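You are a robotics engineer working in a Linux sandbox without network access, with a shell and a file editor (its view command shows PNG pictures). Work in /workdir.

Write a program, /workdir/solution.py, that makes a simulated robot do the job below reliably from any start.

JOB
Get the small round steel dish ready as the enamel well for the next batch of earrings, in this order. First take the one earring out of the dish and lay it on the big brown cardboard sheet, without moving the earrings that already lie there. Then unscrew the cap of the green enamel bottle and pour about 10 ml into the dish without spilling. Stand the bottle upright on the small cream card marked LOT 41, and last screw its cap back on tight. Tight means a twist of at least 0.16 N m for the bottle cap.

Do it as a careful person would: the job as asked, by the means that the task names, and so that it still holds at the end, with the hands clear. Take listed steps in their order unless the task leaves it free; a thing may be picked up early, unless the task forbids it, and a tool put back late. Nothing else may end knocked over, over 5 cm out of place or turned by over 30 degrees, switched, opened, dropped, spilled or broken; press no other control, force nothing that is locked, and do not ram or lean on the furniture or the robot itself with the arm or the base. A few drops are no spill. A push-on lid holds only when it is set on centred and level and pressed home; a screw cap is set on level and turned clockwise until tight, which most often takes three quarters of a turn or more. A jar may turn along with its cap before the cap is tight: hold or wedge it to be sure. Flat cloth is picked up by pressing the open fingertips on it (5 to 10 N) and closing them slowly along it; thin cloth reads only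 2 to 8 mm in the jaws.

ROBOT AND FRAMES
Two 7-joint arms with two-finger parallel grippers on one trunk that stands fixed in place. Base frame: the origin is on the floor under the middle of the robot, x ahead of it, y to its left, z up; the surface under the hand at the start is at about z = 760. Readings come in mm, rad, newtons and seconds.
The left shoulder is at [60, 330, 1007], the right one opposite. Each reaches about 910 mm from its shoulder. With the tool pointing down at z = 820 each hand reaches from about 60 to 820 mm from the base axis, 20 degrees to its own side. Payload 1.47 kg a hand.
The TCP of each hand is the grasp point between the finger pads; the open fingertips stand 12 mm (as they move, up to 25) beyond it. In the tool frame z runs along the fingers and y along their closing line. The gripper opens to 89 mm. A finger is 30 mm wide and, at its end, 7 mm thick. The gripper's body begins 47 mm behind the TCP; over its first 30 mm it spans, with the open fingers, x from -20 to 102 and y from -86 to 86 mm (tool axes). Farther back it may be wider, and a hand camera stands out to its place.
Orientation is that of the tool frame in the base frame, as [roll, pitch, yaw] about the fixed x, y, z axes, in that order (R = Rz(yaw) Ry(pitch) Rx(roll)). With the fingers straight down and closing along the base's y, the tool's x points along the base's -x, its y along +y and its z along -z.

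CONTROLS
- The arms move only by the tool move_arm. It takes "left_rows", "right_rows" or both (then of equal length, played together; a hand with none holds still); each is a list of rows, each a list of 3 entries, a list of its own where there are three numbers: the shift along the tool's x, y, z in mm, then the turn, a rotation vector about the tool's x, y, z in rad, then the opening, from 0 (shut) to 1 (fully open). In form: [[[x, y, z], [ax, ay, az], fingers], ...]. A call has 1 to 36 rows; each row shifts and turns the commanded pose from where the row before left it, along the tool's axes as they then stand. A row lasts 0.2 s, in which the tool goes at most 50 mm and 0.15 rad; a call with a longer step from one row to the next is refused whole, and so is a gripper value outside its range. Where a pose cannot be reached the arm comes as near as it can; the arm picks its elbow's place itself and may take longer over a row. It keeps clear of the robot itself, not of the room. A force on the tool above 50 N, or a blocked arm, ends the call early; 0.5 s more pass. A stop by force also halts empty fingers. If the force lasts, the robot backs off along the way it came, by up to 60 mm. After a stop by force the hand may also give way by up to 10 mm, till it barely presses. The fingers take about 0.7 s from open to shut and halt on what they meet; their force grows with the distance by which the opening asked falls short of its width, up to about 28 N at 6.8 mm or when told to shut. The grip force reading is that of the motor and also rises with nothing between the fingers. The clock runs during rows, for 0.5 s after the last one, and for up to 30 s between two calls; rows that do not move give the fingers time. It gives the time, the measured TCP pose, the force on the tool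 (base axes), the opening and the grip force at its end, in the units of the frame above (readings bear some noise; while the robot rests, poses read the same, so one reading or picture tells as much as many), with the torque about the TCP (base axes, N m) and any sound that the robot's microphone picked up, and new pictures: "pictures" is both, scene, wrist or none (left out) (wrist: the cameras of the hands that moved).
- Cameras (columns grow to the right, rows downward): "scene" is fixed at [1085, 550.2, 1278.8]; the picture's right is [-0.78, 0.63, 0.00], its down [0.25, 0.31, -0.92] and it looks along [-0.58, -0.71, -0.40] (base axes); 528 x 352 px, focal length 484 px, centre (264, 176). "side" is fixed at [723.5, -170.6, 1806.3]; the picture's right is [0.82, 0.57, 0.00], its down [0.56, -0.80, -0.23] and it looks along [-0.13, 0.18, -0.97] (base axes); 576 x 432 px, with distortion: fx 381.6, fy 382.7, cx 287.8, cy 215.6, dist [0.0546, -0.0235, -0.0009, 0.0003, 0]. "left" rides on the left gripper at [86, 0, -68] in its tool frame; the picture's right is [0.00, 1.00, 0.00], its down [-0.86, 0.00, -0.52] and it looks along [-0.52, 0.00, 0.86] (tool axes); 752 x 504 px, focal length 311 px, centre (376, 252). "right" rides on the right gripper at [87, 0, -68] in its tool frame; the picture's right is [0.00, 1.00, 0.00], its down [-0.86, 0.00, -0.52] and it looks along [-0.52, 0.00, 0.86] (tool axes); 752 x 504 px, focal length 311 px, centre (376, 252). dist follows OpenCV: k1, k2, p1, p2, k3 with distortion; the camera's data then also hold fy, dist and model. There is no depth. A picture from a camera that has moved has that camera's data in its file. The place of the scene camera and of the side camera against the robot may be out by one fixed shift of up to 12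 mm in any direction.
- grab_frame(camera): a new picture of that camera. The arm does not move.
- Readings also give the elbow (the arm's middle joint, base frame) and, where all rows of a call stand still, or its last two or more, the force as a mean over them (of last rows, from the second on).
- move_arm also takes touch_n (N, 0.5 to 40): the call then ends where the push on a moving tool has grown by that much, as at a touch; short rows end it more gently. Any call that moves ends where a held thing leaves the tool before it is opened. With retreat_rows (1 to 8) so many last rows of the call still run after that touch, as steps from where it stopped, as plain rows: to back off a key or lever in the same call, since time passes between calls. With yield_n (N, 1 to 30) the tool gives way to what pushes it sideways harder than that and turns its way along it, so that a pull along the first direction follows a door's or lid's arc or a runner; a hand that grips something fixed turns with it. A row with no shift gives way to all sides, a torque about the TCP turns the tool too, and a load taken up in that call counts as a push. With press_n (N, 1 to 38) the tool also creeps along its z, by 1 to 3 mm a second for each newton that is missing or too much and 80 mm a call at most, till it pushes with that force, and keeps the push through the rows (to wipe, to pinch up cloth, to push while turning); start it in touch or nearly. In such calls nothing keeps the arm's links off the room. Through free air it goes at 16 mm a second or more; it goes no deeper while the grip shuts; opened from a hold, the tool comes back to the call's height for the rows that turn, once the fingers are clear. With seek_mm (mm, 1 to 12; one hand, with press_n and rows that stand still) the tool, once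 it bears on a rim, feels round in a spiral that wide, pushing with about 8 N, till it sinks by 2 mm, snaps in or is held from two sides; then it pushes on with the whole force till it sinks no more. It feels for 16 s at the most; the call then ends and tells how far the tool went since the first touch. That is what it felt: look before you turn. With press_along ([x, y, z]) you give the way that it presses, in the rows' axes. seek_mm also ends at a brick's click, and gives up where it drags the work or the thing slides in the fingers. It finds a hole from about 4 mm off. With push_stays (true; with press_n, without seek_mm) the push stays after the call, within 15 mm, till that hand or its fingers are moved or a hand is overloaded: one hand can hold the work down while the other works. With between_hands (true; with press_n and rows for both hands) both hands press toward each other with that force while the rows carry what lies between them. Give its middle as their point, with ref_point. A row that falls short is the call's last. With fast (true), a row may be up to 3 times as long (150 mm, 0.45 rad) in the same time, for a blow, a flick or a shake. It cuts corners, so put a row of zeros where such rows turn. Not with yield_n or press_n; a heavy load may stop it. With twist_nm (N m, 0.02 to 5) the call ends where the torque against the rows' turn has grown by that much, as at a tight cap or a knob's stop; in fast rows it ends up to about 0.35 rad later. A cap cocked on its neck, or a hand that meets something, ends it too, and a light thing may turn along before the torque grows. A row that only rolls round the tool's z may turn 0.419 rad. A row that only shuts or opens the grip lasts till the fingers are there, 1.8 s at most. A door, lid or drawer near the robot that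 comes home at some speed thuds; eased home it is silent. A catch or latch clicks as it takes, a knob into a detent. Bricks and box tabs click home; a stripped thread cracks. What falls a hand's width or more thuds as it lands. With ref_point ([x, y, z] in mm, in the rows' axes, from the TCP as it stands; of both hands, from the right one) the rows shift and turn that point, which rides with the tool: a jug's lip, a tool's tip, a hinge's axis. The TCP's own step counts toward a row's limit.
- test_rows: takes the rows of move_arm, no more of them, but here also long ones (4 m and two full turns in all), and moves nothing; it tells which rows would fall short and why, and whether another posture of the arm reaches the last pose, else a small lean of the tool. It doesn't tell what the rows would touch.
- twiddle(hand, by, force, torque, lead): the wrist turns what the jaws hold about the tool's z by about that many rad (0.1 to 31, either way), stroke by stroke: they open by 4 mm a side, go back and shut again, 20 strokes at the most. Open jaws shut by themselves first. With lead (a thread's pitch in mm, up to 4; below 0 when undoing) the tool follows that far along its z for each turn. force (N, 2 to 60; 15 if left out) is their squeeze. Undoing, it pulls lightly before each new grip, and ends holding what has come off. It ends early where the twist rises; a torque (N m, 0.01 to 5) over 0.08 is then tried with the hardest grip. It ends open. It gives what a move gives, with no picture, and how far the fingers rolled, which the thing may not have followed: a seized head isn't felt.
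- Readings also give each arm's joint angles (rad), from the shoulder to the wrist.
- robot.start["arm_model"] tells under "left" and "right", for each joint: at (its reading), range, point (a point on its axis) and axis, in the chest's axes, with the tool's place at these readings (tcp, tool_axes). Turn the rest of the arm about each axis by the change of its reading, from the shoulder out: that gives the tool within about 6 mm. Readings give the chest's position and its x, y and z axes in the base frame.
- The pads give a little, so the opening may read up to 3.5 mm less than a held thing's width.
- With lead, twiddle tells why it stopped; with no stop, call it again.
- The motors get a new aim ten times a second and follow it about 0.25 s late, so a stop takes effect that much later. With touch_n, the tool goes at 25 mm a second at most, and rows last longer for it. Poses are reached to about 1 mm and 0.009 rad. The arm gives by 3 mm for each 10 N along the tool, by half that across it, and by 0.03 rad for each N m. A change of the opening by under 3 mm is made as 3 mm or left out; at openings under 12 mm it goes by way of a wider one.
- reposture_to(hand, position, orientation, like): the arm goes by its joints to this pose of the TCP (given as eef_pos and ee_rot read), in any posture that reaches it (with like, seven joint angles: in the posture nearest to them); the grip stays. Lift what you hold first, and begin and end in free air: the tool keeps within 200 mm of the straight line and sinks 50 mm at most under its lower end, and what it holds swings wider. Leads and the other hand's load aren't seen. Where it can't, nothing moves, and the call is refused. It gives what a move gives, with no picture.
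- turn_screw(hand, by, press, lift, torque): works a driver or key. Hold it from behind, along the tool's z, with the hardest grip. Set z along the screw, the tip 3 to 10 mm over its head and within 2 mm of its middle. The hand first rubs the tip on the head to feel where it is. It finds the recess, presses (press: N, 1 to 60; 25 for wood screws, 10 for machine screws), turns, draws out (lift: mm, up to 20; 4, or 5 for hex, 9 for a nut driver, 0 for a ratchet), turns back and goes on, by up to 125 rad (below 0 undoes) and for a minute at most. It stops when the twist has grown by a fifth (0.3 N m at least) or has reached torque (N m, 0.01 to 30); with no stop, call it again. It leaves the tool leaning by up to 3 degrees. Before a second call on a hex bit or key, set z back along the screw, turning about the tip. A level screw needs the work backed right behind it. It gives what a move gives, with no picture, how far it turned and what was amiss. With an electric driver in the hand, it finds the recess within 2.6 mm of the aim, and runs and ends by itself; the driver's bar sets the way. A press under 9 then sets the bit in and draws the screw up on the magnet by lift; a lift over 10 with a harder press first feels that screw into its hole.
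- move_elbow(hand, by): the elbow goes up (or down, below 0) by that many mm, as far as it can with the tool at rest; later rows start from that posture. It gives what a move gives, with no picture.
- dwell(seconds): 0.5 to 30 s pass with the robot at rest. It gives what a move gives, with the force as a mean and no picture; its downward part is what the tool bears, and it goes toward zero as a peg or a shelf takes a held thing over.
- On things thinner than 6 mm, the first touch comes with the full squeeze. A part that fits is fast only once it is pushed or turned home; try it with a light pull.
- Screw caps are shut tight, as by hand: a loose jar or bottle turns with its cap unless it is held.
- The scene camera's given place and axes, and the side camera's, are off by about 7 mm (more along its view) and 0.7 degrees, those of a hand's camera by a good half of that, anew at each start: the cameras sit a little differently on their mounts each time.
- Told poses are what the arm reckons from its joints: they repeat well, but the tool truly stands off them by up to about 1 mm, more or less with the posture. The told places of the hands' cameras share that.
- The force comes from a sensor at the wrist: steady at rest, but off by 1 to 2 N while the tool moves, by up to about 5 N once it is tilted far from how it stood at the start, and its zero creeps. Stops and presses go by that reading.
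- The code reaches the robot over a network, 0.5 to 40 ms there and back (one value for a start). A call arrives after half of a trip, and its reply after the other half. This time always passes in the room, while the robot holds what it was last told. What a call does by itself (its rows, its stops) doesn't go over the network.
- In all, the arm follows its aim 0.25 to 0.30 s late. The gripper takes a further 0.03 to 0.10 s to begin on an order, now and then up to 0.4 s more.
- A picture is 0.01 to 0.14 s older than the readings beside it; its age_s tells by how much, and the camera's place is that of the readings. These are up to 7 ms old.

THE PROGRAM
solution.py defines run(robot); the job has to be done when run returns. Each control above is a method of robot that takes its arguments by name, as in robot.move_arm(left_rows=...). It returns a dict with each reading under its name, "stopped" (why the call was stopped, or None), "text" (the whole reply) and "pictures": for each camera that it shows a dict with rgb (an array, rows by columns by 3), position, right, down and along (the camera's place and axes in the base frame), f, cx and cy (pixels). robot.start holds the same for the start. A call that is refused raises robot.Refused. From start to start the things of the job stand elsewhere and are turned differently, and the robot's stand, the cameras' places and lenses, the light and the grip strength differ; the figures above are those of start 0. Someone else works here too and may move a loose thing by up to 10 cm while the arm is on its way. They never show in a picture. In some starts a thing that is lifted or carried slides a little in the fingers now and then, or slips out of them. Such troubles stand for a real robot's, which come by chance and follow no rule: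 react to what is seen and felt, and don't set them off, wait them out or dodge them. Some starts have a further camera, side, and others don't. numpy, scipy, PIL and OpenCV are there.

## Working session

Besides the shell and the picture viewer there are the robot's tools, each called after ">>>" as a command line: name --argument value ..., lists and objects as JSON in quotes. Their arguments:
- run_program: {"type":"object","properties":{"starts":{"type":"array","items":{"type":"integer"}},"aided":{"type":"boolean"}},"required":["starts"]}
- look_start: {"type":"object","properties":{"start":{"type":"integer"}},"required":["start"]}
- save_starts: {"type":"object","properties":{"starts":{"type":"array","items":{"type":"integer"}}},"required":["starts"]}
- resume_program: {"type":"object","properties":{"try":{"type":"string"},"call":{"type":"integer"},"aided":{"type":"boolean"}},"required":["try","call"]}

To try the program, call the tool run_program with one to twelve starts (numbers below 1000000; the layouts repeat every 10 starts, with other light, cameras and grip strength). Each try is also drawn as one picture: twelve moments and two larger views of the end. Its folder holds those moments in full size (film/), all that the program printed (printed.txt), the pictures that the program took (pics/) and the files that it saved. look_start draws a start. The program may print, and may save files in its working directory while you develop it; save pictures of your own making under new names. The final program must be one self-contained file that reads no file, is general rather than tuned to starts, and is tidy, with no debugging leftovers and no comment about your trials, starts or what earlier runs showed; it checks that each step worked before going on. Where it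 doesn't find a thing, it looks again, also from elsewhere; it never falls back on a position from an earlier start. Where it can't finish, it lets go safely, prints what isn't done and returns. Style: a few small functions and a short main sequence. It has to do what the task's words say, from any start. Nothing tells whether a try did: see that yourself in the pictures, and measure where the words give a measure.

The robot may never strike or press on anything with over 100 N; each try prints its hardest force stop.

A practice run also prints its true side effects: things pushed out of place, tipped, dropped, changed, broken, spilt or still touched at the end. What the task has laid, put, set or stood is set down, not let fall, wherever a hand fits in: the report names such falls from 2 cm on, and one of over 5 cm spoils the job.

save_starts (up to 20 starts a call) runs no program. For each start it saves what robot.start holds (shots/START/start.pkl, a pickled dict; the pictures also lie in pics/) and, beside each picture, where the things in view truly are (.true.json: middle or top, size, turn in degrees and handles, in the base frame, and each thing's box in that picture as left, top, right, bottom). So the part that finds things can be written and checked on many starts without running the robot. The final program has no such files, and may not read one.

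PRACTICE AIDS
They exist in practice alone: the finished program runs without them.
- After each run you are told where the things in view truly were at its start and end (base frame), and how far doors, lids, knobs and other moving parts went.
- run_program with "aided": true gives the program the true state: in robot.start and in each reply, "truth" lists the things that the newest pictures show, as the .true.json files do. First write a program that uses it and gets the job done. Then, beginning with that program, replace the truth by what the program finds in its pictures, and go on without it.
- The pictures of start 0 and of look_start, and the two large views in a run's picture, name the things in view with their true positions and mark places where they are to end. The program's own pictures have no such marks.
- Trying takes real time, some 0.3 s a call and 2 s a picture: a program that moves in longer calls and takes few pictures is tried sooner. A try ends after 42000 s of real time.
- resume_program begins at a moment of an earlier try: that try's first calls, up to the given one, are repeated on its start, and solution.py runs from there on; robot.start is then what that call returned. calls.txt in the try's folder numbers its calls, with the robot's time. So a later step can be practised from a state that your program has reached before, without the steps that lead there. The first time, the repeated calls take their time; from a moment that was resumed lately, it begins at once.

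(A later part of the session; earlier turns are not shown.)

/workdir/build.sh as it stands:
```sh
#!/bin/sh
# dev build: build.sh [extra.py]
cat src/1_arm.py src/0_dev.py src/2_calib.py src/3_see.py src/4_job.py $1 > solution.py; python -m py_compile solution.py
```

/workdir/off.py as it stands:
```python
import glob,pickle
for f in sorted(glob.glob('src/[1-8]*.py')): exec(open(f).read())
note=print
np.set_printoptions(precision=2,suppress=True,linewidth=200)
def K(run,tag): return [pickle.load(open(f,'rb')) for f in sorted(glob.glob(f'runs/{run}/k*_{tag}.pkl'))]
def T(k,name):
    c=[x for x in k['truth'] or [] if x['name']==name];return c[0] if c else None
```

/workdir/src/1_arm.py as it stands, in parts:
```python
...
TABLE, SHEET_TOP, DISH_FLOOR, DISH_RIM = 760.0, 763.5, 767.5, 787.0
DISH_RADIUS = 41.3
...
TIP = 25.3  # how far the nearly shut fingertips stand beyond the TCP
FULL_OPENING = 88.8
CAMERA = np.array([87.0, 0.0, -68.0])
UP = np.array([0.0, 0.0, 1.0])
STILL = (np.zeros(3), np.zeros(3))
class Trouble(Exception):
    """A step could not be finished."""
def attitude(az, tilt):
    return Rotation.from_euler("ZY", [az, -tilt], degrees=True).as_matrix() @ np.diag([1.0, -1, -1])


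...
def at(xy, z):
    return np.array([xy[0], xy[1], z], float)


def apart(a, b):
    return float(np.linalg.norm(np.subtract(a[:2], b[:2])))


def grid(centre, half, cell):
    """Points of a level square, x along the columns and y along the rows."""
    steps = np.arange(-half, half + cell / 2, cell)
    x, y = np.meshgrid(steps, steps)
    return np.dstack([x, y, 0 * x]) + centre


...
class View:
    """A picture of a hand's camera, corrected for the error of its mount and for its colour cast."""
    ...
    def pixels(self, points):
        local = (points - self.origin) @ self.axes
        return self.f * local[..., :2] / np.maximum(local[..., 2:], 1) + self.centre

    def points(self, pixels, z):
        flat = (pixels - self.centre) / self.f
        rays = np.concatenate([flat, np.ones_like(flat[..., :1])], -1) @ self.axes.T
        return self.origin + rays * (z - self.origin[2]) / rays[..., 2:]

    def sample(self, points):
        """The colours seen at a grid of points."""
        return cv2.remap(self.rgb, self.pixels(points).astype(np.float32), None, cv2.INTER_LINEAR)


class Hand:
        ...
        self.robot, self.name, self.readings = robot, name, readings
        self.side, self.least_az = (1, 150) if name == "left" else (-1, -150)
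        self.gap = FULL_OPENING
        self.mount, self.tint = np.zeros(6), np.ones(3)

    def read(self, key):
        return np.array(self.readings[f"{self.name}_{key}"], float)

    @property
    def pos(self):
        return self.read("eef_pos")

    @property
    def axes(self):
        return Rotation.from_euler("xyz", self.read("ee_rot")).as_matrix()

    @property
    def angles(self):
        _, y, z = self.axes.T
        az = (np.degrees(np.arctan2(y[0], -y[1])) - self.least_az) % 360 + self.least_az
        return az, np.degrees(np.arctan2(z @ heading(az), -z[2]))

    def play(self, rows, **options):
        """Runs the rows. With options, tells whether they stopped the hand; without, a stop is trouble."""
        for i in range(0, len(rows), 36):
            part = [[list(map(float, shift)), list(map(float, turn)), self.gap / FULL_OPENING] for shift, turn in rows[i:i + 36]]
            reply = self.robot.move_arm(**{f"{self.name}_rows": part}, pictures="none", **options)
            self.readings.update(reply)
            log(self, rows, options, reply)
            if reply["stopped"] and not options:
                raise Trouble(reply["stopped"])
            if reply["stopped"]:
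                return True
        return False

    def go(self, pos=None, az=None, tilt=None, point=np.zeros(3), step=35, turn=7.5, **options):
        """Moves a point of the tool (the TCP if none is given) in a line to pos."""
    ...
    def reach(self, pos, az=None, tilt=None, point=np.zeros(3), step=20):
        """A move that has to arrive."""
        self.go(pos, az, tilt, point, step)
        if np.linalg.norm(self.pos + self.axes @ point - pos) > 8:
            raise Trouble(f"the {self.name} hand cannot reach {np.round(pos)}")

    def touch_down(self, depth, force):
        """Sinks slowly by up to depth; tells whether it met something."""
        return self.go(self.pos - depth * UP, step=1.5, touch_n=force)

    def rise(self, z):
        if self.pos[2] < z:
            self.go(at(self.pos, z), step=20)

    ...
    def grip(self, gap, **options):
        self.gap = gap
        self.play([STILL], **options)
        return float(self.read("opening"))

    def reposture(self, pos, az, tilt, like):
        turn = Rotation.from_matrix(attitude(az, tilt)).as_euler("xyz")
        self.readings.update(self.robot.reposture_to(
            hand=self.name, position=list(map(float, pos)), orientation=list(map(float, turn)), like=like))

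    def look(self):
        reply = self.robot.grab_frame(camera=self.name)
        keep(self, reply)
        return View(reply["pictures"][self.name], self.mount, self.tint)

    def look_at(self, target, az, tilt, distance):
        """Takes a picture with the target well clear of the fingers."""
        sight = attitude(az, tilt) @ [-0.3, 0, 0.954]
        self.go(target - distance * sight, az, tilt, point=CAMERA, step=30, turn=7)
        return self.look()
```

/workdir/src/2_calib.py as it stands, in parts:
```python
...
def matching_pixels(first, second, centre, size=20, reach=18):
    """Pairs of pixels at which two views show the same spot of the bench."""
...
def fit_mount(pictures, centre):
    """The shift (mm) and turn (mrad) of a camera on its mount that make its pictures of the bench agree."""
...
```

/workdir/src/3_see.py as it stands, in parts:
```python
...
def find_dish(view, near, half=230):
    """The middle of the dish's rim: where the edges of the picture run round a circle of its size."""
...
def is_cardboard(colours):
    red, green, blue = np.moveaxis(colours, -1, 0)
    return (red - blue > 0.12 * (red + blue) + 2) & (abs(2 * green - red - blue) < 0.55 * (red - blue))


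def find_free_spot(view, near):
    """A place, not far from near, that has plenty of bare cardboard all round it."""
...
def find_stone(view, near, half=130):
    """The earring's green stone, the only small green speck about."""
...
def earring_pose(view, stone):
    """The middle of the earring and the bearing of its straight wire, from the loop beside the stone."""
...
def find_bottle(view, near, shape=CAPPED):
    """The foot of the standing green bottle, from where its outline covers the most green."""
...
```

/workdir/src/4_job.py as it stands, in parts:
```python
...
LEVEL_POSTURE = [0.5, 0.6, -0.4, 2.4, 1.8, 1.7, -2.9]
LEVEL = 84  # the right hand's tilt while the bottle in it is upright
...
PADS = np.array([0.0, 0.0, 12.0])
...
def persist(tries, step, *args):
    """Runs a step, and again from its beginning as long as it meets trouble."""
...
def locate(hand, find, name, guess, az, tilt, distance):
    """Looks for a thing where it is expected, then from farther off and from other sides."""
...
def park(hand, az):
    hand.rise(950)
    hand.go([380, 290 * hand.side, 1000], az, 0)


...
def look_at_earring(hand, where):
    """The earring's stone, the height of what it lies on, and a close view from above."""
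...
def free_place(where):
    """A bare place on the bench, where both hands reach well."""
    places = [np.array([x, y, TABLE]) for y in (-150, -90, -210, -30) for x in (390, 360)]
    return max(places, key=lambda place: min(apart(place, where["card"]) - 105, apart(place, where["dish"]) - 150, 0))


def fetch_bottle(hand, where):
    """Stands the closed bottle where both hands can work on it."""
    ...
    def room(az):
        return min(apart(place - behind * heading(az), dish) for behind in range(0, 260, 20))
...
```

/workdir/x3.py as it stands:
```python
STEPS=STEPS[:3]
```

```bash
cd /workdir; cat src/2_calib.py; cat src/3_see.py
```

```text
def bench_pattern(view, points):
    """The bench's fine pattern as seen from above, and where the view truly shows it."""
    grey = view.sample(points).mean(2)
    u, v = np.moveaxis(view.pixels(points), -1, 0)
    clear = (u > 5) & (u < view.rgb.shape[1] - 5) & (v > 5) & (v < 270)
    return blur(grey, 1.2) - blur(grey, 7), clear


def peak_offset(three):
    return (three[0] - three[2]) / (2 * (three[0] - 2 * three[1] + three[2]) - 1e-9)


def matching_pixels(first, second, centre, size=20, reach=18):
    """Pairs of pixels at which two views show the same spot of the bench."""
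    points = grid(centre, 260, 1.0)
    (a, clear_a), (b, clear_b) = bench_pattern(first, points), bench_pattern(second, points)
    pairs, wide = [], size + reach
    for row in range(wide, len(points) - wide, 20):
        for col in range(wide, len(points) - wide, 20):
            patch = np.s_[row - size:row + size + 1, col - size:col + size + 1]
            if not (clear_a[patch].all() and clear_b[patch].all()):
                continue
            around = b[row - wide:row + wide + 1, col - wide:col + wide + 1]
            score = cv2.matchTemplate(around, a[patch], cv2.TM_CCOEFF_NORMED)
            y, x = np.unravel_index(score.argmax(), score.shape)
            if score[y, x] > 0.7 and 0 < min(x, y) and max(x, y) < 2 * reach:
                shift = [x - reach + peak_offset(score[y, x - 1:x + 2]), y - reach + peak_offset(score[y - 1:y + 2, x]), 0]
                pairs.append((first.pixels(points[row, col]), second.pixels(points[row, col] + shift)))
    return np.reshape(pairs, (-1, 2, 2))


def fit_mount(pictures, centre):
    """The shift (mm) and turn (mrad) of a camera on its mount that make its pictures of the bench agree."""
    mount = np.zeros(6)
    for _ in range(2):
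        views = [View(picture, mount) for picture in pictures]
        pairs = {(i, j): matching_pixels(views[i], views[j], centre) for i in range(len(views)) for j in range(i)}

        def misfit(m):
            views = [View(picture, m) for picture in pictures]
            gaps = [views[j].pixels(views[i].points(p[:, 0], TABLE)) - p[:, 1] for (i, j), p in pairs.items()]
            return np.r_[np.concatenate(gaps).ravel(), m / 10]

        mount = least_squares(misfit, mount, loss="soft_l1", f_scale=0.5).x
    note('calib',np.round(mount,1),[len(p) for p in pairs.values()],'med',np.median(np.abs(misfit(mount))).round(2))
    return mount


def bench_tint(pictures):
    """The colour in which a camera shows the grey bench."""
    colours = np.concatenate([picture["rgb"][:270:4, ::4].reshape(-1, 3) for picture in pictures]) + 1.0
    return np.median(colours / colours.mean(1, keepdims=True), axis=0)


def outlines(mask, least_area):
    """The outlines of a mask's larger patches, the largest first."""
    found, _ = cv2.findContours(mask.astype(np.uint8), cv2.RETR_EXTERNAL, cv2.CHAIN_APPROX_SIMPLE)
    return sorted((c for c in found if cv2.contourArea(c) >= least_area), key=cv2.contourArea, reverse=True)


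def best_point(points, score):
    return points[np.unravel_index(score.argmax(), score.shape)]


def find_dish(view, near, half=230):
    """The middle of the dish's rim: where the edges of the picture run round a circle of its size."""
    points = grid(at(near, DISH_RIM), half, 1.0)
    grey = np.log(view.sample(points).mean(2) + 10)
    edges = (cv2.Sobel(grey, -1, 1, 0) + 1j * cv2.Sobel(grey, -1, 0, 1)) ** 2
    edges /= abs(edges) + 0.05
    spoke = grid(np.zeros(3), 45, 1.0) @ [1, 1j, 0]
    ring = np.exp(-(abs(spoke) - DISH_RADIUS) ** 2 + 2j * np.angle(spoke))
    score = sum(cv2.filter2D(part(edges).astype(float), -1, part(ring), borderType=cv2.BORDER_CONSTANT) for part in (np.real, np.imag))
    score /= abs(ring).sum()
    note('      dish',best_point(points, score),score.max().round(2))
    return best_point(points, score) if score.max() > 0.45 else None


def find_card(view, near):
    """The middle of the bright rectangle of the card's size."""
    points = grid(at(near, TABLE), 280, 1.0)
    grey = view.sample(points).mean(2)
    for level in range(230, 80, -10):
        bright = cv2.morphologyEx((grey > level).astype(np.uint8), cv2.MORPH_OPEN, np.ones((3, 3)))
        for outline in outlines(bright, 0.6 * np.prod(CARD_SIDES)):
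            middle, sides, _ = cv2.minAreaRect(outline)
            if np.abs(np.sort(sides) - CARD_SIDES).max() < 7:
                note('      card',(points[0, 0] + at(middle, 0)).round(1),np.round(sides),level)
                return points[0, 0] + at(middle, 0)
    return None


def is_cardboard(colours):
    red, green, blue = np.moveaxis(colours, -1, 0)
    return (red - blue > 0.12 * (red + blue) + 2) & (abs(2 * green - red - blue) < 0.55 * (red - blue))


def find_free_spot(view, near):
    """A place, not far from near, that has plenty of bare cardboard all round it."""
    points = grid(at(near, SHEET_TOP), 330, 1.0)
    bare = cv2.medianBlur(is_cardboard(blur(view.sample(points), 1.0)).astype(np.uint8), 7)
    room = cv2.distanceTransform(np.pad(bare, 1), cv2.DIST_L2, 5)[1:-1, 1:-1]
    score = np.where(room >= 42, room.clip(0, 60) - 0.2 * np.linalg.norm(points - at(near, SHEET_TOP), axis=2), -np.inf)
    note('      spot',best_point(points, score),room.max().round())
    return best_point(points, score) if room.max() >= 42 else None


def find_stone(view, near, half=130):
    """The earring's green stone, the only small green speck about."""
    points = grid(near, half, 0.5)
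    red, green, blue = np.moveaxis(blur(view.sample(points), 1.5), -1, 0)
    greenness = (green - np.maximum(red, blue)) / (green + 30)
    speck = greenness - cv2.morphologyEx(greenness.clip(0), cv2.MORPH_OPEN, np.ones((17, 17)))
    speck[blur((greenness > 0.1).astype(np.float32), 14) > 0.15] = 0
    note('      stone',best_point(points, speck),speck.max().round(2))
    return best_point(points, speck) if speck.max() > 0.12 else None


def earring_pose(view, stone):
    """The middle of the earring and the bearing of its straight wire, from the loop beside the stone."""
    colours = view.sample(grid(stone, 20, 0.25))
    thin = np.linalg.norm(blur(colours, 1.0) - cv2.medianBlur(colours.clip(0, 255).astype(np.uint8), 17), axis=2)
    thin = blur(np.minimum(thin, 25), 2.5)
    loop = np.r_[np.linspace(-4, 5, 10) - 10j, 5.3 - 1j * np.linspace(3, 9, 7), -4 - 5.6j + 4.4j * np.exp(1j * np.linspace(0.3, 3, 12))]

    def fit(pose):
        az, flip = pose
        wire = 80.5 + 80.5j + 4 * (flip * loop.real + 1j * loop.imag) * np.exp(1j * np.radians(az))
        return thin[wire.imag.astype(int), wire.real.astype(int)].mean()

    az, flip = max(((az, flip) for az in range(0, 360, 4) for flip in (1, -1)), key=fit)
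    note('      earring',az,flip,fit((az,flip)).round(1))
    return stone - 1.2 * flip * heading(az) - 5.3 * heading(az + 90), az


def is_bottle_green(colours):
    red, green, blue = np.moveaxis(colours, -1, 0)
    return (green - red > 0.16 * green + 3) & (green - blue > 0.1 * green) & (blue - red > -0.1 * green)


def shadow(view, shape, foot, axis=UP):
    """The part of the picture that a round thing of this shape covers."""
    across = np.linalg.svd([axis])[2][1:]
    circle = np.array([heading(az)[:2] for az in range(0, 360, 12)]) @ across
    canvas = np.zeros(view.rgb.shape[:2], np.uint8)
    for part in shape:
        corners = view.pixels(np.concatenate([foot + height * axis + radius * circle for height, radius in part]))
        hull = cv2.convexHull((16 * corners.clip(-2000, 3000)).astype(np.int32))
        cv2.fillConvexPoly(canvas, hull, 1, cv2.LINE_8, 4)
    return canvas


def find_bottle(view, near, shape=CAPPED):
    """The foot of the standing green bottle, from where its outline covers the most green."""
    green = is_bottle_green(blur(view.rgb, 0.7))
    gain = blur(np.where(green, 1, -0.3).astype(np.float32), 0.8)
    for patch in outlines(green, 150)[:3]:
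        guess = view.points(patch.reshape(-1, 2).mean(0), TABLE + 55)[:2]
        if apart(guess, near) > 400:
            continue
        fit = minimize(lambda xy: -cv2.sumElems(gain * shadow(view, shape, at(xy, TABLE)))[0], guess, method="Nelder-Mead",
                       options={"initial_simplex": guess + [[-8, -5], [8, -5], [0, 9]], "xatol": 0.1, "fatol": 5})
        covered = shadow(view, shape, at(fit.x, TABLE))
        halo = cv2.dilate(covered, np.ones((21, 21))) - cv2.dilate(covered, np.ones((5, 5)))
        note('      bottle',fit.x.round(1),green[covered > 0].mean().round(2),green[halo > 0].mean().round(2))
        if green[covered > 0].mean() > 0.55 and green[halo > 0].mean() < 0.15:
            return at(fit.x, TABLE)
    return None


def enamel_in(view, dish):
    """The millilitres in the dish, from how far the puddle has spread."""
    red, green, blue = np.moveaxis(view.sample(grid(at(dish, DISH_FLOOR + 3), 38, 0.5)), -1, 0)
    vivid = np.where((green > 1.4 * red) & (red > blue - 0.1 * green), green - blue, 0)
    puddle = cv2.morphologyEx((vivid > max(0.62 * np.percentile(vivid, 99), 40)).astype(np.uint8), cv2.MORPH_OPEN, np.ones((5, 5)))
    area = max((cv2.contourArea(cv2.convexHull(outline)) for outline in outlines(puddle, 20)), default=0) / 4
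    depth = 3.5 + 0.25 * max(np.sqrt(area / np.pi) - 23, 0)
    note('      puddle r',np.sqrt(area/np.pi).round(1),'ml',round(area*depth/1000,1))
    return area * depth / 1000
```

```bash
cd /workdir; cat src/4_job.py; cat t9.py
```

```text
REST_POSTURE = {"left": [0.57, -0.51, -0.38, 2.25, -0.18, 1.38, -2.87], "right": [1.13, -0.51, -0.44, 2.03, -0.21, 1.58, -2.4]}
LEVEL_POSTURE = [0.5, 0.6, -0.4, 2.4, 1.8, 1.7, -2.9]
LEVEL = 84  # the right hand's tilt while the bottle in it is upright
GRIP_HEIGHT, GRIP_SHORT = 51, 9  # where its TCP then is: above the bottle's foot, short of its axis
FOOT = attitude(0, LEVEL).T @ [GRIP_SHORT, 0, -GRIP_HEIGHT]
LIP = attitude(0, LEVEL).T @ [GRIP_SHORT + 10, 0, 92 - GRIP_HEIGHT]
PADS = np.array([0.0, 0.0, 12.0])
STROKE = 76
WANTED_ML = 10.0
TIGHT_NM = 0.2


def persist(tries, step, *args):
    """Runs a step, and again from its beginning as long as it meets trouble."""
    for left in reversed(range(tries)):
        try:
            return step(*args)
        except Trouble as trouble:
            note('!! TROUBLE',step.__name__,trouble)
            if not left:
                raise


def locate(hand, find, name, guess, az, tilt, distance):
    """Looks for a thing where it is expected, then from farther off and from other sides."""
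    for x, y, turn, farther in ((0, 0, 0, 0), (0, 0, 0, 130), (-90, 90, -25, 170), (90, 90, 15, 170), (90, -90, -25, 170), (-90, -90, 15, 170)):
        found = find(hand.look_at(guess + [x, y, 0], az + turn, tilt, distance + farther), guess)
        if found is not None:
            return found
    raise Trouble(f"the {name} is not to be seen")


def park(hand, az):
    hand.rise(950)
    hand.go([380, 290 * hand.side, 1000], az, 0)


def survey(hand, stations, middle):
    """Looks over the bench and learns from it how the camera is mounted and tinted."""
    pictures = [hand.look_at(at(xy, TABLE), az, tilt, distance).picture for xy, az, tilt, distance in stations]
    hand.mount, hand.tint = fit_mount(pictures, middle), bench_tint(pictures)
    return [View(picture, hand.mount, hand.tint) for picture in pictures]


def first_sight(views, find, middle):
    return next((found for view in views if (found := find(view, middle)) is not None), middle)


def look_around(left, right, where):
    for hand in (left, right):
        hand.gap = 24
        park(hand, None)
        hand.reposture(hand.pos, 180, 0, REST_POSTURE[hand.name])
    middle = np.array([560.0, 100, TABLE])
    views = survey(left, (((470, 120), 190, 0, 310), ((560, 60), 270, 35, 310), ((670, 130), 345, 25, 420)), middle)
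    park(left, 340)
    where["bottle"] = first_sight(views[::-1], find_bottle, middle + [120, 50, 0])
    middle = np.array([560.0, -100, TABLE])
    views += survey(right, (((460, -110), 170, 0, 300), ((620, -130), 30, 15, 400), ((560, -60), 90, 35, 270)), middle)
    for name, find in (("dish", find_dish), ("card", find_card), ("spot", find_free_spot)):
        where[name] = first_sight(views[::-1], find, middle)
    note('WHERE',where)


def pinch_earring(hand, stone, floor, view):
    """Closes the fingertips across the earring's loop while they press on what it lies on."""
    middle, az = earring_pose(view, stone)
    hand.rise(835)
    hand.reach(at(middle, 832), (az - 10) % 180 + 10 if az % 180 > 10 else 180, 0)
    again = find_stone(hand.look(), stone, 25)
    if again is None or apart(again, stone) > 5:
        raise Trouble("the earring has moved")
    met = hand.go(at(middle, floor + TIP + 6), step=5, touch_n=2.5)
    if met or not hand.touch_down(14, 1.5) or hand.pos[2] > floor + TIP + 5:
        raise Trouble("the fingers did not come down beside the earring")
    hand.play([STILL] * 3, press_n=4)
    hand.grip(0, press_n=4)
    hand.rise(840)
    if hand.read("opening") < 0.4:
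        raise Trouble("the fingers missed the earring")


def lay_earring(hand, where):
    for _ in range(3):
        where["spot"] = spot = locate(hand, find_free_spot, "cardboard sheet", where["spot"], 90, 15, 190)
        hand.reach(at(spot, 835), 90, 0)
        if is_cardboard(hand.look().sample(grid(spot, 10, 1.0))).mean() > 0.85:
            break
    else:
        raise Trouble("the cardboard sheet keeps moving")
    where["earring"] = spot
    hand.go(at(spot, SHEET_TOP + TIP + 16), step=5, touch_n=2.5)
    if not hand.touch_down(24, 1):
        raise Trouble("the earring did not reach the sheet")
    hand.go(hand.pos + 2 * UP)
    hand.grip(24)


def look_at_earring(hand, where):
    """The earring's stone, the height of what it lies on, and a close view from above."""
    hand.rise(835)
    stone = locate(hand, find_stone, "earring", where["earring"], 90, 15, 145)
    for _ in range(2):
        view = hand.look_at(stone, 90, 15, 145)
        dish = find_dish(view, stone, 70)
        floor = DISH_FLOOR if dish is not None and apart(dish, stone) < DISH_RADIUS else TABLE
        where["earring"] = stone
        stone = find_stone(view, at(stone, floor + 2.5))
        if stone is None:
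            raise Trouble("the earring has moved")
        if apart(stone, where["earring"]) < 20:
            break
    return stone, floor, view


def carry_earring(hand, where):
    """One go at it: done once the earring is seen lying on the cardboard."""
    for _ in range(2):
        if hand.gap == 0 and hand.read("opening") >= 0.4:
            lay_earring(hand, where)
        hand.gap = 24
        stone, floor, view = look_at_earring(hand, where)
        if floor == TABLE and is_cardboard(view.sample(grid(stone, 14, 1.0))).mean() > 0.7:
            return
        pinch_earring(hand, stone, floor, view)
    raise Trouble("the earring is not on the sheet")


def move_earring(left, right, where):
    where["dish"] = locate(right, find_dish, "dish", where["dish"], 90, 15, 220)
    where["earring"] = at(where["dish"], DISH_FLOOR + 2.5)
    persist(5, carry_earring, right, where)
    right.rise(880)
    park(right, 90)


def lean_toward(place):
    """An attitude in which the left hand reaches the place: the farther, the more it leans."""
    x, y = np.subtract(place[:2], [60, 330])
    return 360 + np.degrees(np.arctan2(y, x)), np.interp(np.hypot(x, y), [660, 780, 840, 880], [10, 30, 42, 55])


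def lift_by_cap(hand, where):
    hand.gap = 42
    hand.rise(930)
    az, tilt = lean_toward(where["bottle"])
    where["bottle"] = foot = locate(hand, find_bottle, "green bottle", at(where["bottle"], TABLE + 60), az, max(tilt, 35), 260)
    az, tilt = lean_toward(foot)
    for back, leeway in ((55, 12), (22, 6)):
        hand.reach(at(foot, TABLE + 90 + back / 5) - back * attitude(az, tilt)[:, 2], az, tilt, PADS)
        seen = find_bottle(hand.look(), foot)
        if seen is None or apart(seen, foot) > leeway:
            hand.go(hand.pos - 40 * hand.axes[:, 2])
            raise Trouble("the green bottle has moved")
        where["bottle"] = foot = seen
    if hand.go(at(foot, TABLE + 90), az, tilt, PADS, step=5, touch_n=4) or not 21 < hand.grip(0) < 33:
        hand.grip(42)
        raise Trouble("the fingers missed the green bottle")
    hand.go(at(foot, TABLE + 215), point=PADS, step=20)


def free_place(where):
    """A bare place on the bench, where both hands reach well."""
    places = [np.array([x, y, TABLE]) for y in (-150, -90, -210, -30) for x in (390, 360)]
    return max(places, key=lambda place: min(apart(place, where["card"]) - 105, apart(place, where["dish"]) - 150, 0))


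def fetch_bottle(hand, where):
    """Stands the closed bottle where both hands can work on it."""
    lift_by_cap(hand, where)
    place = free_place(where)
    hand.reach(at(place, TABLE + 215), point=PADS, step=25)
    hand.reach(at(place, TABLE + 108), point=PADS)
    if hand.read("opening") < 20 or not hand.touch_down(28, 2):
        raise Trouble("the green bottle slipped")
    where["bottle"] = place
    hand.grip(42)
    hand.rise(930)
    hand.go(at(place + [0, 130, 0], 990), 420, 0)


def free_side(place, dish):
    """The bearing on which the level right hand comes to a place clear of the dish."""
    def room(az):
        return min(apart(place - behind * heading(az), dish) for behind in range(0, 260, 20))
    return max((75, 55, 90, 35), key=lambda az: min(room(az), 100))


def hold_bottle(hand, where, shape):
    """Takes the standing bottle round its body."""
    hand.gap = 70
    hand.go(hand.pos - 45 * hand.axes[:, 2] + 10 * UP)
    az = free_side(where["bottle"], where["dish"])
    foot = locate(hand, lambda view, near: find_bottle(view, near, shape), "green bottle", at(where["bottle"], TABLE + 55), az, 65, 230)
    az = free_side(foot, where["dish"])
    for short, leeway in ((75, 12), (30, 6)):
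        where["bottle"] = foot
        hand.reach(foot - short * heading(az), az, LEVEL, FOOT)
        foot = find_bottle(hand.look(), foot, shape)
        if foot is None or apart(foot, where["bottle"]) > leeway:
            raise Trouble("the green bottle has moved")
    where["bottle"] = foot
    hand.reach(foot, az, LEVEL, FOOT, step=10)
    if not 27 < hand.grip(0) < 36:
        hand.grip(70)
        raise Trouble("the fingers missed the green bottle")


def come_over_neck(left, right, shape, side):
    """Brings the left hand over the bottle that the right one holds, turned to one side of its stroke."""
    foot = right.pos + right.axes @ FOOT
    left.rise(925)
    left.reach(at(foot, 930), right.angles[0] + 360 + side * STROKE / 2, 0, step=30)
    seen = find_bottle(left.look(), foot, shape)
    note('   neck',foot,seen)
    return foot if seen is None or apart(seen, foot) > 6 else at(seen, foot[2])


def unscrew(left, right):
    left.gap = 36
    foot = come_over_neck(left, right, CAPPED, -1)
    az = left.angles[0]
    left.reach(foot + 125 * UP)
    if left.go(foot + 106 * UP, step=5, touch_n=5):
        raise Trouble("the fingers came down on the cap")
    for stroke in range(12):
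        height = 106 + 0.8 * min(stroke, 4)
        if not 21 < left.grip(0) < 31:
            raise Trouble("the fingers missed the cap")
        left.go(foot + (height + 1) * UP, az + STROKE, 0)
        if stroke >= 3 and not left.go(left.pos + 9 * UP, step=1, touch_n=4):
            left.rise(925)
            return
        left.grip(36)
        left.go(foot + (height + 0.8) * UP, az, 0)
    raise Trouble("the cap does not come off")


def open_bottle(left, right, where):
    persist(4, fetch_bottle, left, where)
    right.reposture([400, -330, 920], 80, LEVEL, LEVEL_POSTURE)
    persist(4, hold_bottle, right, where, CAPPED)
    persist(2, unscrew, left, right)
    left.go([360, 200, 925], 430, 0)


def tip(hand, dish, angle, turn=7):
    """Tips the bottle by angle from upright, with its lip low over the dish and its body clear of the rim."""
    slant = np.radians(np.clip(angle, 40, 100))
    height = max(DISH_RIM + 8 + 46 / np.tan(slant) + 6 / np.sin(slant), DISH_RIM + 16)
    hand.go(at(dish + [0, 5, 0], height), 90, LEVEL - angle, LIP, step=20, turn=turn)


def gauge(hand, dish):
    view = hand.look()
    seen = find_dish(view, dish, 70)
    if seen is None or apart(seen, dish) > 8:
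        tip(hand, dish, 45)
        raise Trouble("the dish has moved")
    return enamel_in(view, seen)


def pour_portion(hand, where):
    """Tips the bottle little by little while it watches the puddle, and tips it back in time."""
    hand.rise(865)
    where["dish"] = dish = locate(hand, find_dish, "dish", where["dish"], 90, 45, 220)
    tip(hand, dish, 45)
    angle = 64
    tip(hand, dish, angle)
    poured = gauge(hand, dish)
    growth = 0
    while poured + 1.5 * growth < WANTED_ML - 0.5 and angle < 130:
        if growth < 0.2:
            angle += 2 if poured < 0.5 else 1
            tip(hand, dish, angle)
        else:
            time.sleep(0.25)
        before, poured = poured, gauge(hand, dish)
        growth = poured - before
        note('   ANGLE',angle,'ml',round(poured,1))
    tip(hand, dish, angle - 25, turn=8.4)
    hand.play([STILL] * 5)
    poured = gauge(hand, dish)
    note('POURED',poured)
    tip(hand, dish, 45)
    if poured < WANTED_ML - 1.5:
        raise Trouble(f"only {poured:.0f} ml are in the dish")


def pour(left, right, where):
    persist(4, pour_portion, right, where)


def stand_on_card(left, right, where):
    """Stands the bottle on the card, lets it go, sees that it stands there and takes hold of it again."""
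    for _ in range(3):
        right.rise(880)
        card = locate(right, find_card, "card", where["card"], 80, 50, 250)
        az = free_side(card, where["dish"])
        right.reach(card + 50 * UP, az, LEVEL, FOOT)
        right.reach(card + 16 * UP, point=FOOT)
        if not right.touch_down(26, 2):
            raise Trouble("the bottle did not come to stand")
        right.grip(70)
        right.go(right.pos - 70 * heading(az) + 20 * UP)
        where["bottle"] = card
        where["card"] = locate(right, find_card, "card", card, az, 55, 250)
        persist(4, hold_bottle, right, where, UNCAPPED)
        if apart(where["bottle"], where["card"]) < 22:
            return
    raise Trouble("the bottle does not stand on the card")


def seat_cap(left, right):
    foot = come_over_neck(left, right, UNCAPPED, 1)
    left.reach(foot + 128 * UP)
    left.touch_down(26, 2)
    note('   touch',left.pos[2]-foot[2])
    left.play([STILL] * 3, press_n=4, seek_mm=5)
    note('   seated',left.pos[2]-foot[2])
    if left.pos[2] > foot[2] + 114:
        raise Trouble("the cap does not sink onto the neck")


def tighten(left):
    az, turned = left.angles[0], 0
    for _ in range(12):
        idle = left.read("moment")[2]
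        left.roll(STROKE, 10, press_n=3, twist_nm=TIGHT_NM + 0.05)
        turned += az - left.angles[0]
        twist = idle - left.read("moment")[2]
        note('   turned',turned,'twist',twist)
        left.grip(36)
        if twist >= TIGHT_NM:
            return turned
        left.roll(left.angles[0] - az, 20)
        left.grip(0)
    raise Trouble("the cap does not get tight")


def close_bottle(left, right, where):
    persist(3, seat_cap, left, right)
    tighten(left)
    left.rise(930)
    park(left, 420)
    right.grip(70)
    right.go(right.pos - 70 * heading(right.angles[0]) + 20 * UP)
    foot = locate(right, find_bottle, "green bottle", where["bottle"] + 40 * UP, right.angles[0], 55, 280)
    if apart(foot, where["card"]) > 28:
        raise Trouble("the bottle has left the card")


STEPS = (
    ("find the things", look_around),
    ("lay the earring on the sheet", move_earring),
    ("open the green bottle", open_bottle),
    ("pour 10 ml into the dish", pour),
    ("stand the bottle on the card", stand_on_card),
    ("screw the cap on tight", close_bottle),
)


def run(robot):
    readings, where = dict(robot.start), {}
    left, right = Hand(robot, "left", readings), Hand(robot, "right", readings)
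    for i, (_, step) in enumerate(STEPS):
        try:
            note('=====',step.__name__)
            step(left, right, where)
            pickle.dump((where,left.mount,left.tint,right.mount,right.tint,left.gap,right.gap),open(f'state{i}.pkl','wb'))
        except (Trouble, robot.Refused) as trouble:
            print(f"Not done: {', '.join(name for name, _ in STEPS[i:])} ({trouble}).")
            return
    print("Done.")
exec(open('off.py').read())
note=lambda *a:None
def fit2(pictures,centre,own_s,prior,w):
    n=len(pictures);x=np.zeros(6*(n+1))
    spread=np.r_[prior,np.tile(own_s,n)]
    mk=lambda x:[View(p,x[:6]+o) for p,o in zip(pictures,x[6:].reshape(n,6))]
    for _ in range(2):
        views=mk(x)
        pairs={(i,j):matching_pixels(views[i],views[j],centre) for i in range(n) for j in range(i)}
        def misfit(x):
            views=mk(x)
            gaps=[views[j].pixels(views[i].points(p[:,0],TABLE))-p[:,1] for (i,j),p in pairs.items()]
            return np.r_[np.concatenate(gaps).ravel(),w*x/spread]
        x=least_squares(misfit,x,loss='soft_l1',f_scale=.5).x
    return x[:6]
res={}
for s in range(20,30):
    ks=[(f,pickle.load(open(f,'rb'))) for f in sorted(glob.glob(f'runs/013_start{s}/k*.pkl'))]
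    for h,c,sl in(('left',[560,100,760.],slice(0,3)),('right',[560,-100,760.],slice(3,6))):
        pics=[k['pic'] for f,k in ks[sl]];tint=bench_tint(pics);c=np.array(c)
        M={'none':np.zeros(6),'old':fit_mount(pics,c),'n1':fit2(pics,c,[.6,.6,.6,1.5,1.5,1.5],[3,3,5,5,5,5],.5),'n2':fit2(pics,c,[.6,.6,.6,.5,.5,.5],[3,3,5,5,5,5],.5),'n3':fit2(pics,c,[.6,.6,.6,1.5,1.5,1.5],[3,3,5,5,5,5],1.5)}
        if s<24: print(s,h,M['old'].round(1),M['n1'].round(1))
        for f,k in ks[6:]:
            if k['hand']!=h: continue
            tag=f.split('_',2)[2][5:-4] if 0 else f.split('/')[-1][5:-4]
            for m,mount in M.items():
                v=View(k['pic'],mount,tint)
                if tag in('fetch_bottle-lift_by_cap','unscrew-come_over_neck','open_bottle-hold_bottle'):
                    t=T(k,'green enamel bottle')
                    if not t or t['tilt']>3: continue
                    p=find_bottle(v,t['centre'])
                elif tag in('carry_earring-look_at_earring','carry_earring-pinch_earring'):
                    t=T(k,'steel dish')
                    if not t or apart(t['centre'],k['pic']['position'])>100: continue
                    p=find_dish(v,t['centre'],70)
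                else: continue
                if p is not None: res.setdefault((tag,m),[]).append(p[:2]-t['centre'][:2])
for (tag,m),e in sorted(res.items()): e=np.array(e);print(tag,m,len(e),'mean',e.mean(0),'rms',np.sqrt((e**2).sum(1).mean()).round(2),'max',np.linalg.norm(e,axis=1).max().round(1))
k=pickle.load(open('runs/013_start23/k018_fetch_bottle-lift_by_cap.pkl','rb'));v=View(k['pic'],k['mount'],k['tint']);print(v.rgb[280:320:10,350:390:10].reshape(-1,3).round().tolist())
```

```bash
cd /workdir; python - <<'E'
import re
p='src/2_calib.py';s=open(p).read()
a=s.index('def fit_mount');b=s.index('def bench_tint')
s=s[:a]+'''def fit_mount(pictures, centre):
    """The shift (mm) and turn (mrad) of a camera on its mount that make its pictures of the bench agree."""
    spread = np.r_[3, 3, 5, 5, 5, 5, np.tile([0.6, 0.6, 0.6, 1.5, 1.5, 1.5], len(pictures))]
    errors = np.zeros(len(spread))  # the mount's, then the arm's own at each picture

    def views(errors):
        return [View(picture, errors[:6] + own) for picture, own in zip(pictures, errors[6:].reshape(-1, 6))]

    def misfit(errors, pairs):
        seen = views(errors)
        gaps = [seen[j].pixels(seen[i].points(p[:, 0], TABLE)) - p[:, 1] for (i, j), p in pairs.items()]
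        return np.r_[np.concatenate(gaps).ravel(), 1.5 * errors / spread]

    for _ in range(2):
        seen = views(errors)
        pairs = {(i, j): matching_pixels(seen[i], seen[j], centre) for i in range(len(seen)) for j in range(i)}
        errors = least_squares(misfit, errors, loss="soft_l1", f_scale=0.5, args=(pairs,)).x
    note('calib',np.round(errors[:6],1),[len(p) for p in pairs.values()])
    return errors[:6]


'''+s[b:]
open(p,'w').write(s)

p='src/3_see.py';s=open(p).read()
s=s.replace('''    """A place, not far from near, that has plenty of bare cardboard all round it."""''','''    """A place with bare cardboard all round it, close to near and in easy reach of the right hand."""''')
s=s.replace('''    score = np.where(room >= 42, room.clip(0, 60) - 0.2 * np.linalg.norm(points - at(near, SHEET_TOP), axis=2), -np.inf)
''','''    way, stretch = (np.linalg.norm(points - at(place, SHEET_TOP), axis=2) for place in (near, SHOULDER * [1, -1]))
    score = np.where(room >= 36, room.clip(0, 48) - 0.2 * way - 0.2 * (stretch - 670).clip(0), -np.inf)
''').replace("if room.max() >= 42 else None","if room.max() >= 36 else None")
s=s.replace("(green - blue > 0.1 * green)","(green - blue > 0.02 * green)")
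open(p,'w').write(s)

p='src/1_arm.py';s=open(p).read()
s=s.replace('''CAMERA = np''','''SHOULDER = np.array([60.0, 330.0])
CAMERA = np''')
s=s.replace('''    def play(self''','''    @property
    def holds(self):
        return self.gap == 0 and self.read("opening") >= 0.4

    def lean_toward(self, place):
        """An attitude in which the hand reaches the place: the farther, the more it leans."""
        x, y = place[:2] - SHOULDER * [1, self.side]
        az = (np.degrees(np.arctan2(y, x)) - self.least_az) % 360 + self.least_az
        return az, np.interp(np.hypot(x, y), [660, 700, 780, 840, 880], [0, 15, 30, 42, 55])

    def play(self''')
open(p,'w').write(s)

p='src/4_job.py';s=open(p).read()
a=s.index('def pinch_earring');b=s.index('def free_place')
s=s[:a]+'''def look_at_earring(hand, where):
    """The earring's stone, the height of what it lies on, and a close view from above."""
    hand.rise(835)
    az, _ = hand.lean_toward(where["earring"])
    stone = locate(hand, find_stone, "earring", where["earring"], az, 15, 145)
    for _ in range(2):
        view = hand.look_at(stone, az, 15, 145)
        dish = find_dish(view, stone, 70)
        floor = DISH_FLOOR if dish is not None and apart(dish, stone) < DISH_RADIUS else TABLE
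        where["earring"] = stone
        stone = find_stone(view, at(stone, floor + 2.5))
        if stone is None:
            raise Trouble("the earring has moved")
        if apart(stone, where["earring"]) < 20:
            break
    return stone, floor, view


def pinch_earring(hand, stone, floor, view):
    """Closes the fingertips across the earring's loop while they press on what it lies on."""
    middle, az = earring_pose(view, stone)
    hand.rise(835)
    hand.reach(at(middle, 832), (az + 80) % 180 - 80, 0)
    again = find_stone(hand.look(), stone, 25)
    if again is None or apart(again, stone) > 5:
        raise Trouble("the earring has moved")
    met = hand.go(at(middle, floor + TIP + 6), step=5, touch_n=2.5)
    if met or not hand.touch_down(14, 1.5) or hand.pos[2] > floor + TIP + 5:
        raise Trouble("the fingers did not come down beside the earring")
    hand.play([STILL] * 3, press_n=4)
    hand.grip(0, press_n=4)
    hand.rise(826)
    if not hand.holds:
        raise Trouble("the fingers missed the earring")


def lay_earring(hand, where):
    spot = where["spot"]
    try:
        hand.reach(at(spot, SHEET_TOP + 36), *hand.lean_toward(spot), TIP * UP, step=30)
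        if is_cardboard(hand.look().sample(grid(spot, 10, 1.0))).mean() < 0.85:
            raise Trouble("the cardboard sheet has moved")
        hand.go(at(spot, SHEET_TOP + 18), point=TIP * UP, step=5, touch_n=2.5)
        if not hand.touch_down(26, 1):
            raise Trouble("the earring did not reach the sheet")
    finally:
        where["earring"] = at(hand.pos + TIP * hand.axes[:, 2], SHEET_TOP)
    hand.go(hand.pos + 2 * UP)
    hand.grip(24)


def earring_is_laid(stone, floor, view):
    return floor == TABLE and is_cardboard(view.sample(grid(stone, 14, 1.0))).mean() > 0.7


def carry_earring(hand, where):
    """One go at it, from wherever the earring is: done once it is seen lying on the cardboard."""
    hand.rise(835)
    hand.gap = 0 if hand.holds else 24
    az, _ = hand.lean_toward(where["spot"])
    where["spot"] = locate(hand, lambda view, _: find_free_spot(view, where["dish"]), "cardboard sheet", where["spot"], az, 20, 230)
    if not hand.holds:
        sighting = look_at_earring(hand, where)
        if earring_is_laid(*sighting):
            return
        pinch_earring(hand, *sighting)
    lay_earring(hand, where)
    if not earring_is_laid(*look_at_earring(hand, where)):
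        raise Trouble("the earring is not on the sheet")


def move_earring(left, right, where):
    where["dish"] = locate(right, find_dish, "dish", where["dish"], 45, 15, 220)
    where["earring"] = at(where["dish"], DISH_FLOOR + 2.5)
    persist(6, carry_earring, right, where)
    park(right, 80)


def lift_by_cap(hand, where):
    hand.gap = 42
    hand.rise(930)
    az, tilt = hand.lean_toward(where["bottle"])
    where["bottle"] = foot = locate(hand, find_bottle, "green bottle", at(where["bottle"], TABLE + 60), az, max(tilt, 35), 260)
    az, tilt = hand.lean_toward(foot)
    tilt = max(tilt, 10)
    for back, leeway in ((55, 12), (22, 6)):
        hand.reach(at(foot, TABLE + 90 + back / 5) - back * attitude(az, tilt)[:, 2], az, tilt, PADS)
        seen = find_bottle(hand.look(), foot)
        if seen is None or apart(seen, foot) > leeway:
            hand.go(hand.pos - 40 * hand.axes[:, 2])
            raise Trouble("the green bottle has moved")
        where["bottle"] = foot = seen
    if hand.go(at(foot, TABLE + 90), az, tilt, PADS, step=5, touch_n=4) or not 21 < hand.grip(0) < 33:
        hand.grip(42)
        raise Trouble("the fingers missed the green bottle")


'''+s[b:]
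a=s.index('def fetch_bottle');b=s.index('def free_side')
s=s[:a]+'''def fetch_bottle(hand, where):
    """Stands the closed bottle where both hands can work on it."""
    if not hand.holds:
        lift_by_cap(hand, where)
    place = free_place(where)
    try:
        hand.go(at(hand.pos + hand.axes @ PADS, TABLE + 215), point=PADS, step=20)
        hand.reach(at(place, TABLE + 215), point=PADS, step=25)
        hand.reach(at(place, TABLE + 112), point=PADS)
        if not hand.holds or not hand.touch_down(32, 2):
            raise Trouble("the green bottle slipped")
    finally:
        where["bottle"] = at(hand.pos + hand.axes @ PADS, TABLE)
    hand.grip(42)
    hand.rise(930)
    hand.go(at(place + [0, 130, 0], 990), 420, 0)


'''+s[b:]
s=s.replace('''    persist(4, fetch_bottle, left, where)
    right.reposture([400, -330, 920], 80, LEVEL, LEVEL_POSTURE)
''','''    right.reposture([400, -330, 920], 80, LEVEL, LEVEL_POSTURE)
    persist(5, fetch_bottle, left, where)
''')
open(p,'w').write(s)
E
./build.sh x3.py; cat off.py pm.py; ls runs | tail -20
```

```text
import glob,pickle
for f in sorted(glob.glob('src/[1-8]*.py')): exec(open(f).read())
note=print
np.set_printoptions(precision=2,suppress=True,linewidth=200)
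def K(run,tag): return [pickle.load(open(f,'rb')) for f in sorted(glob.glob(f'runs/{run}/k*_{tag}.pkl'))]
def T(k,name):
    c=[x for x in k['truth'] or [] if x['name']==name];return c[0] if c else None
import sys,cv2,numpy as np,pickle,os
# pm.py out cols scale x0,y0,x1,y1 pkls...
out,cols,sc=sys.argv[1],int(sys.argv[2]),float(sys.argv[3]);box=list(map(int,sys.argv[4].split(',')))
ims=[]
for f in sys.argv[5:]:
    im=pickle.load(open(f,'rb'))['pic']['rgb'][box[1]:box[3],box[0]:box[2],::-1]
    im=cv2.resize(im,None,fx=sc,fy=sc,interpolation=cv2.INTER_CUBIC if sc>1 else cv2.INTER_AREA)
    p=f.split('/');cv2.putText(im,p[-2].split('start')[-1]+' '+p[-1][1:-4],(3,12),0,.4,(0,255,255),1);ims.append(im)
while len(ims)%cols: ims.append(np.zeros_like(ims[0]))
cv2.imwrite(out,np.vstack([np.hstack(ims[i:i+cols]) for i in range(0,len(ims),cols)]))
006_start0
007_start0
008_start0
009_start0
009_start3
009_start5
009_start8
010_start0
011_start0
012_start0
013_start20
013_start21
013_start22
013_start23
013_start24
013_start25
013_start26
013_start27
013_start28
013_start29
```

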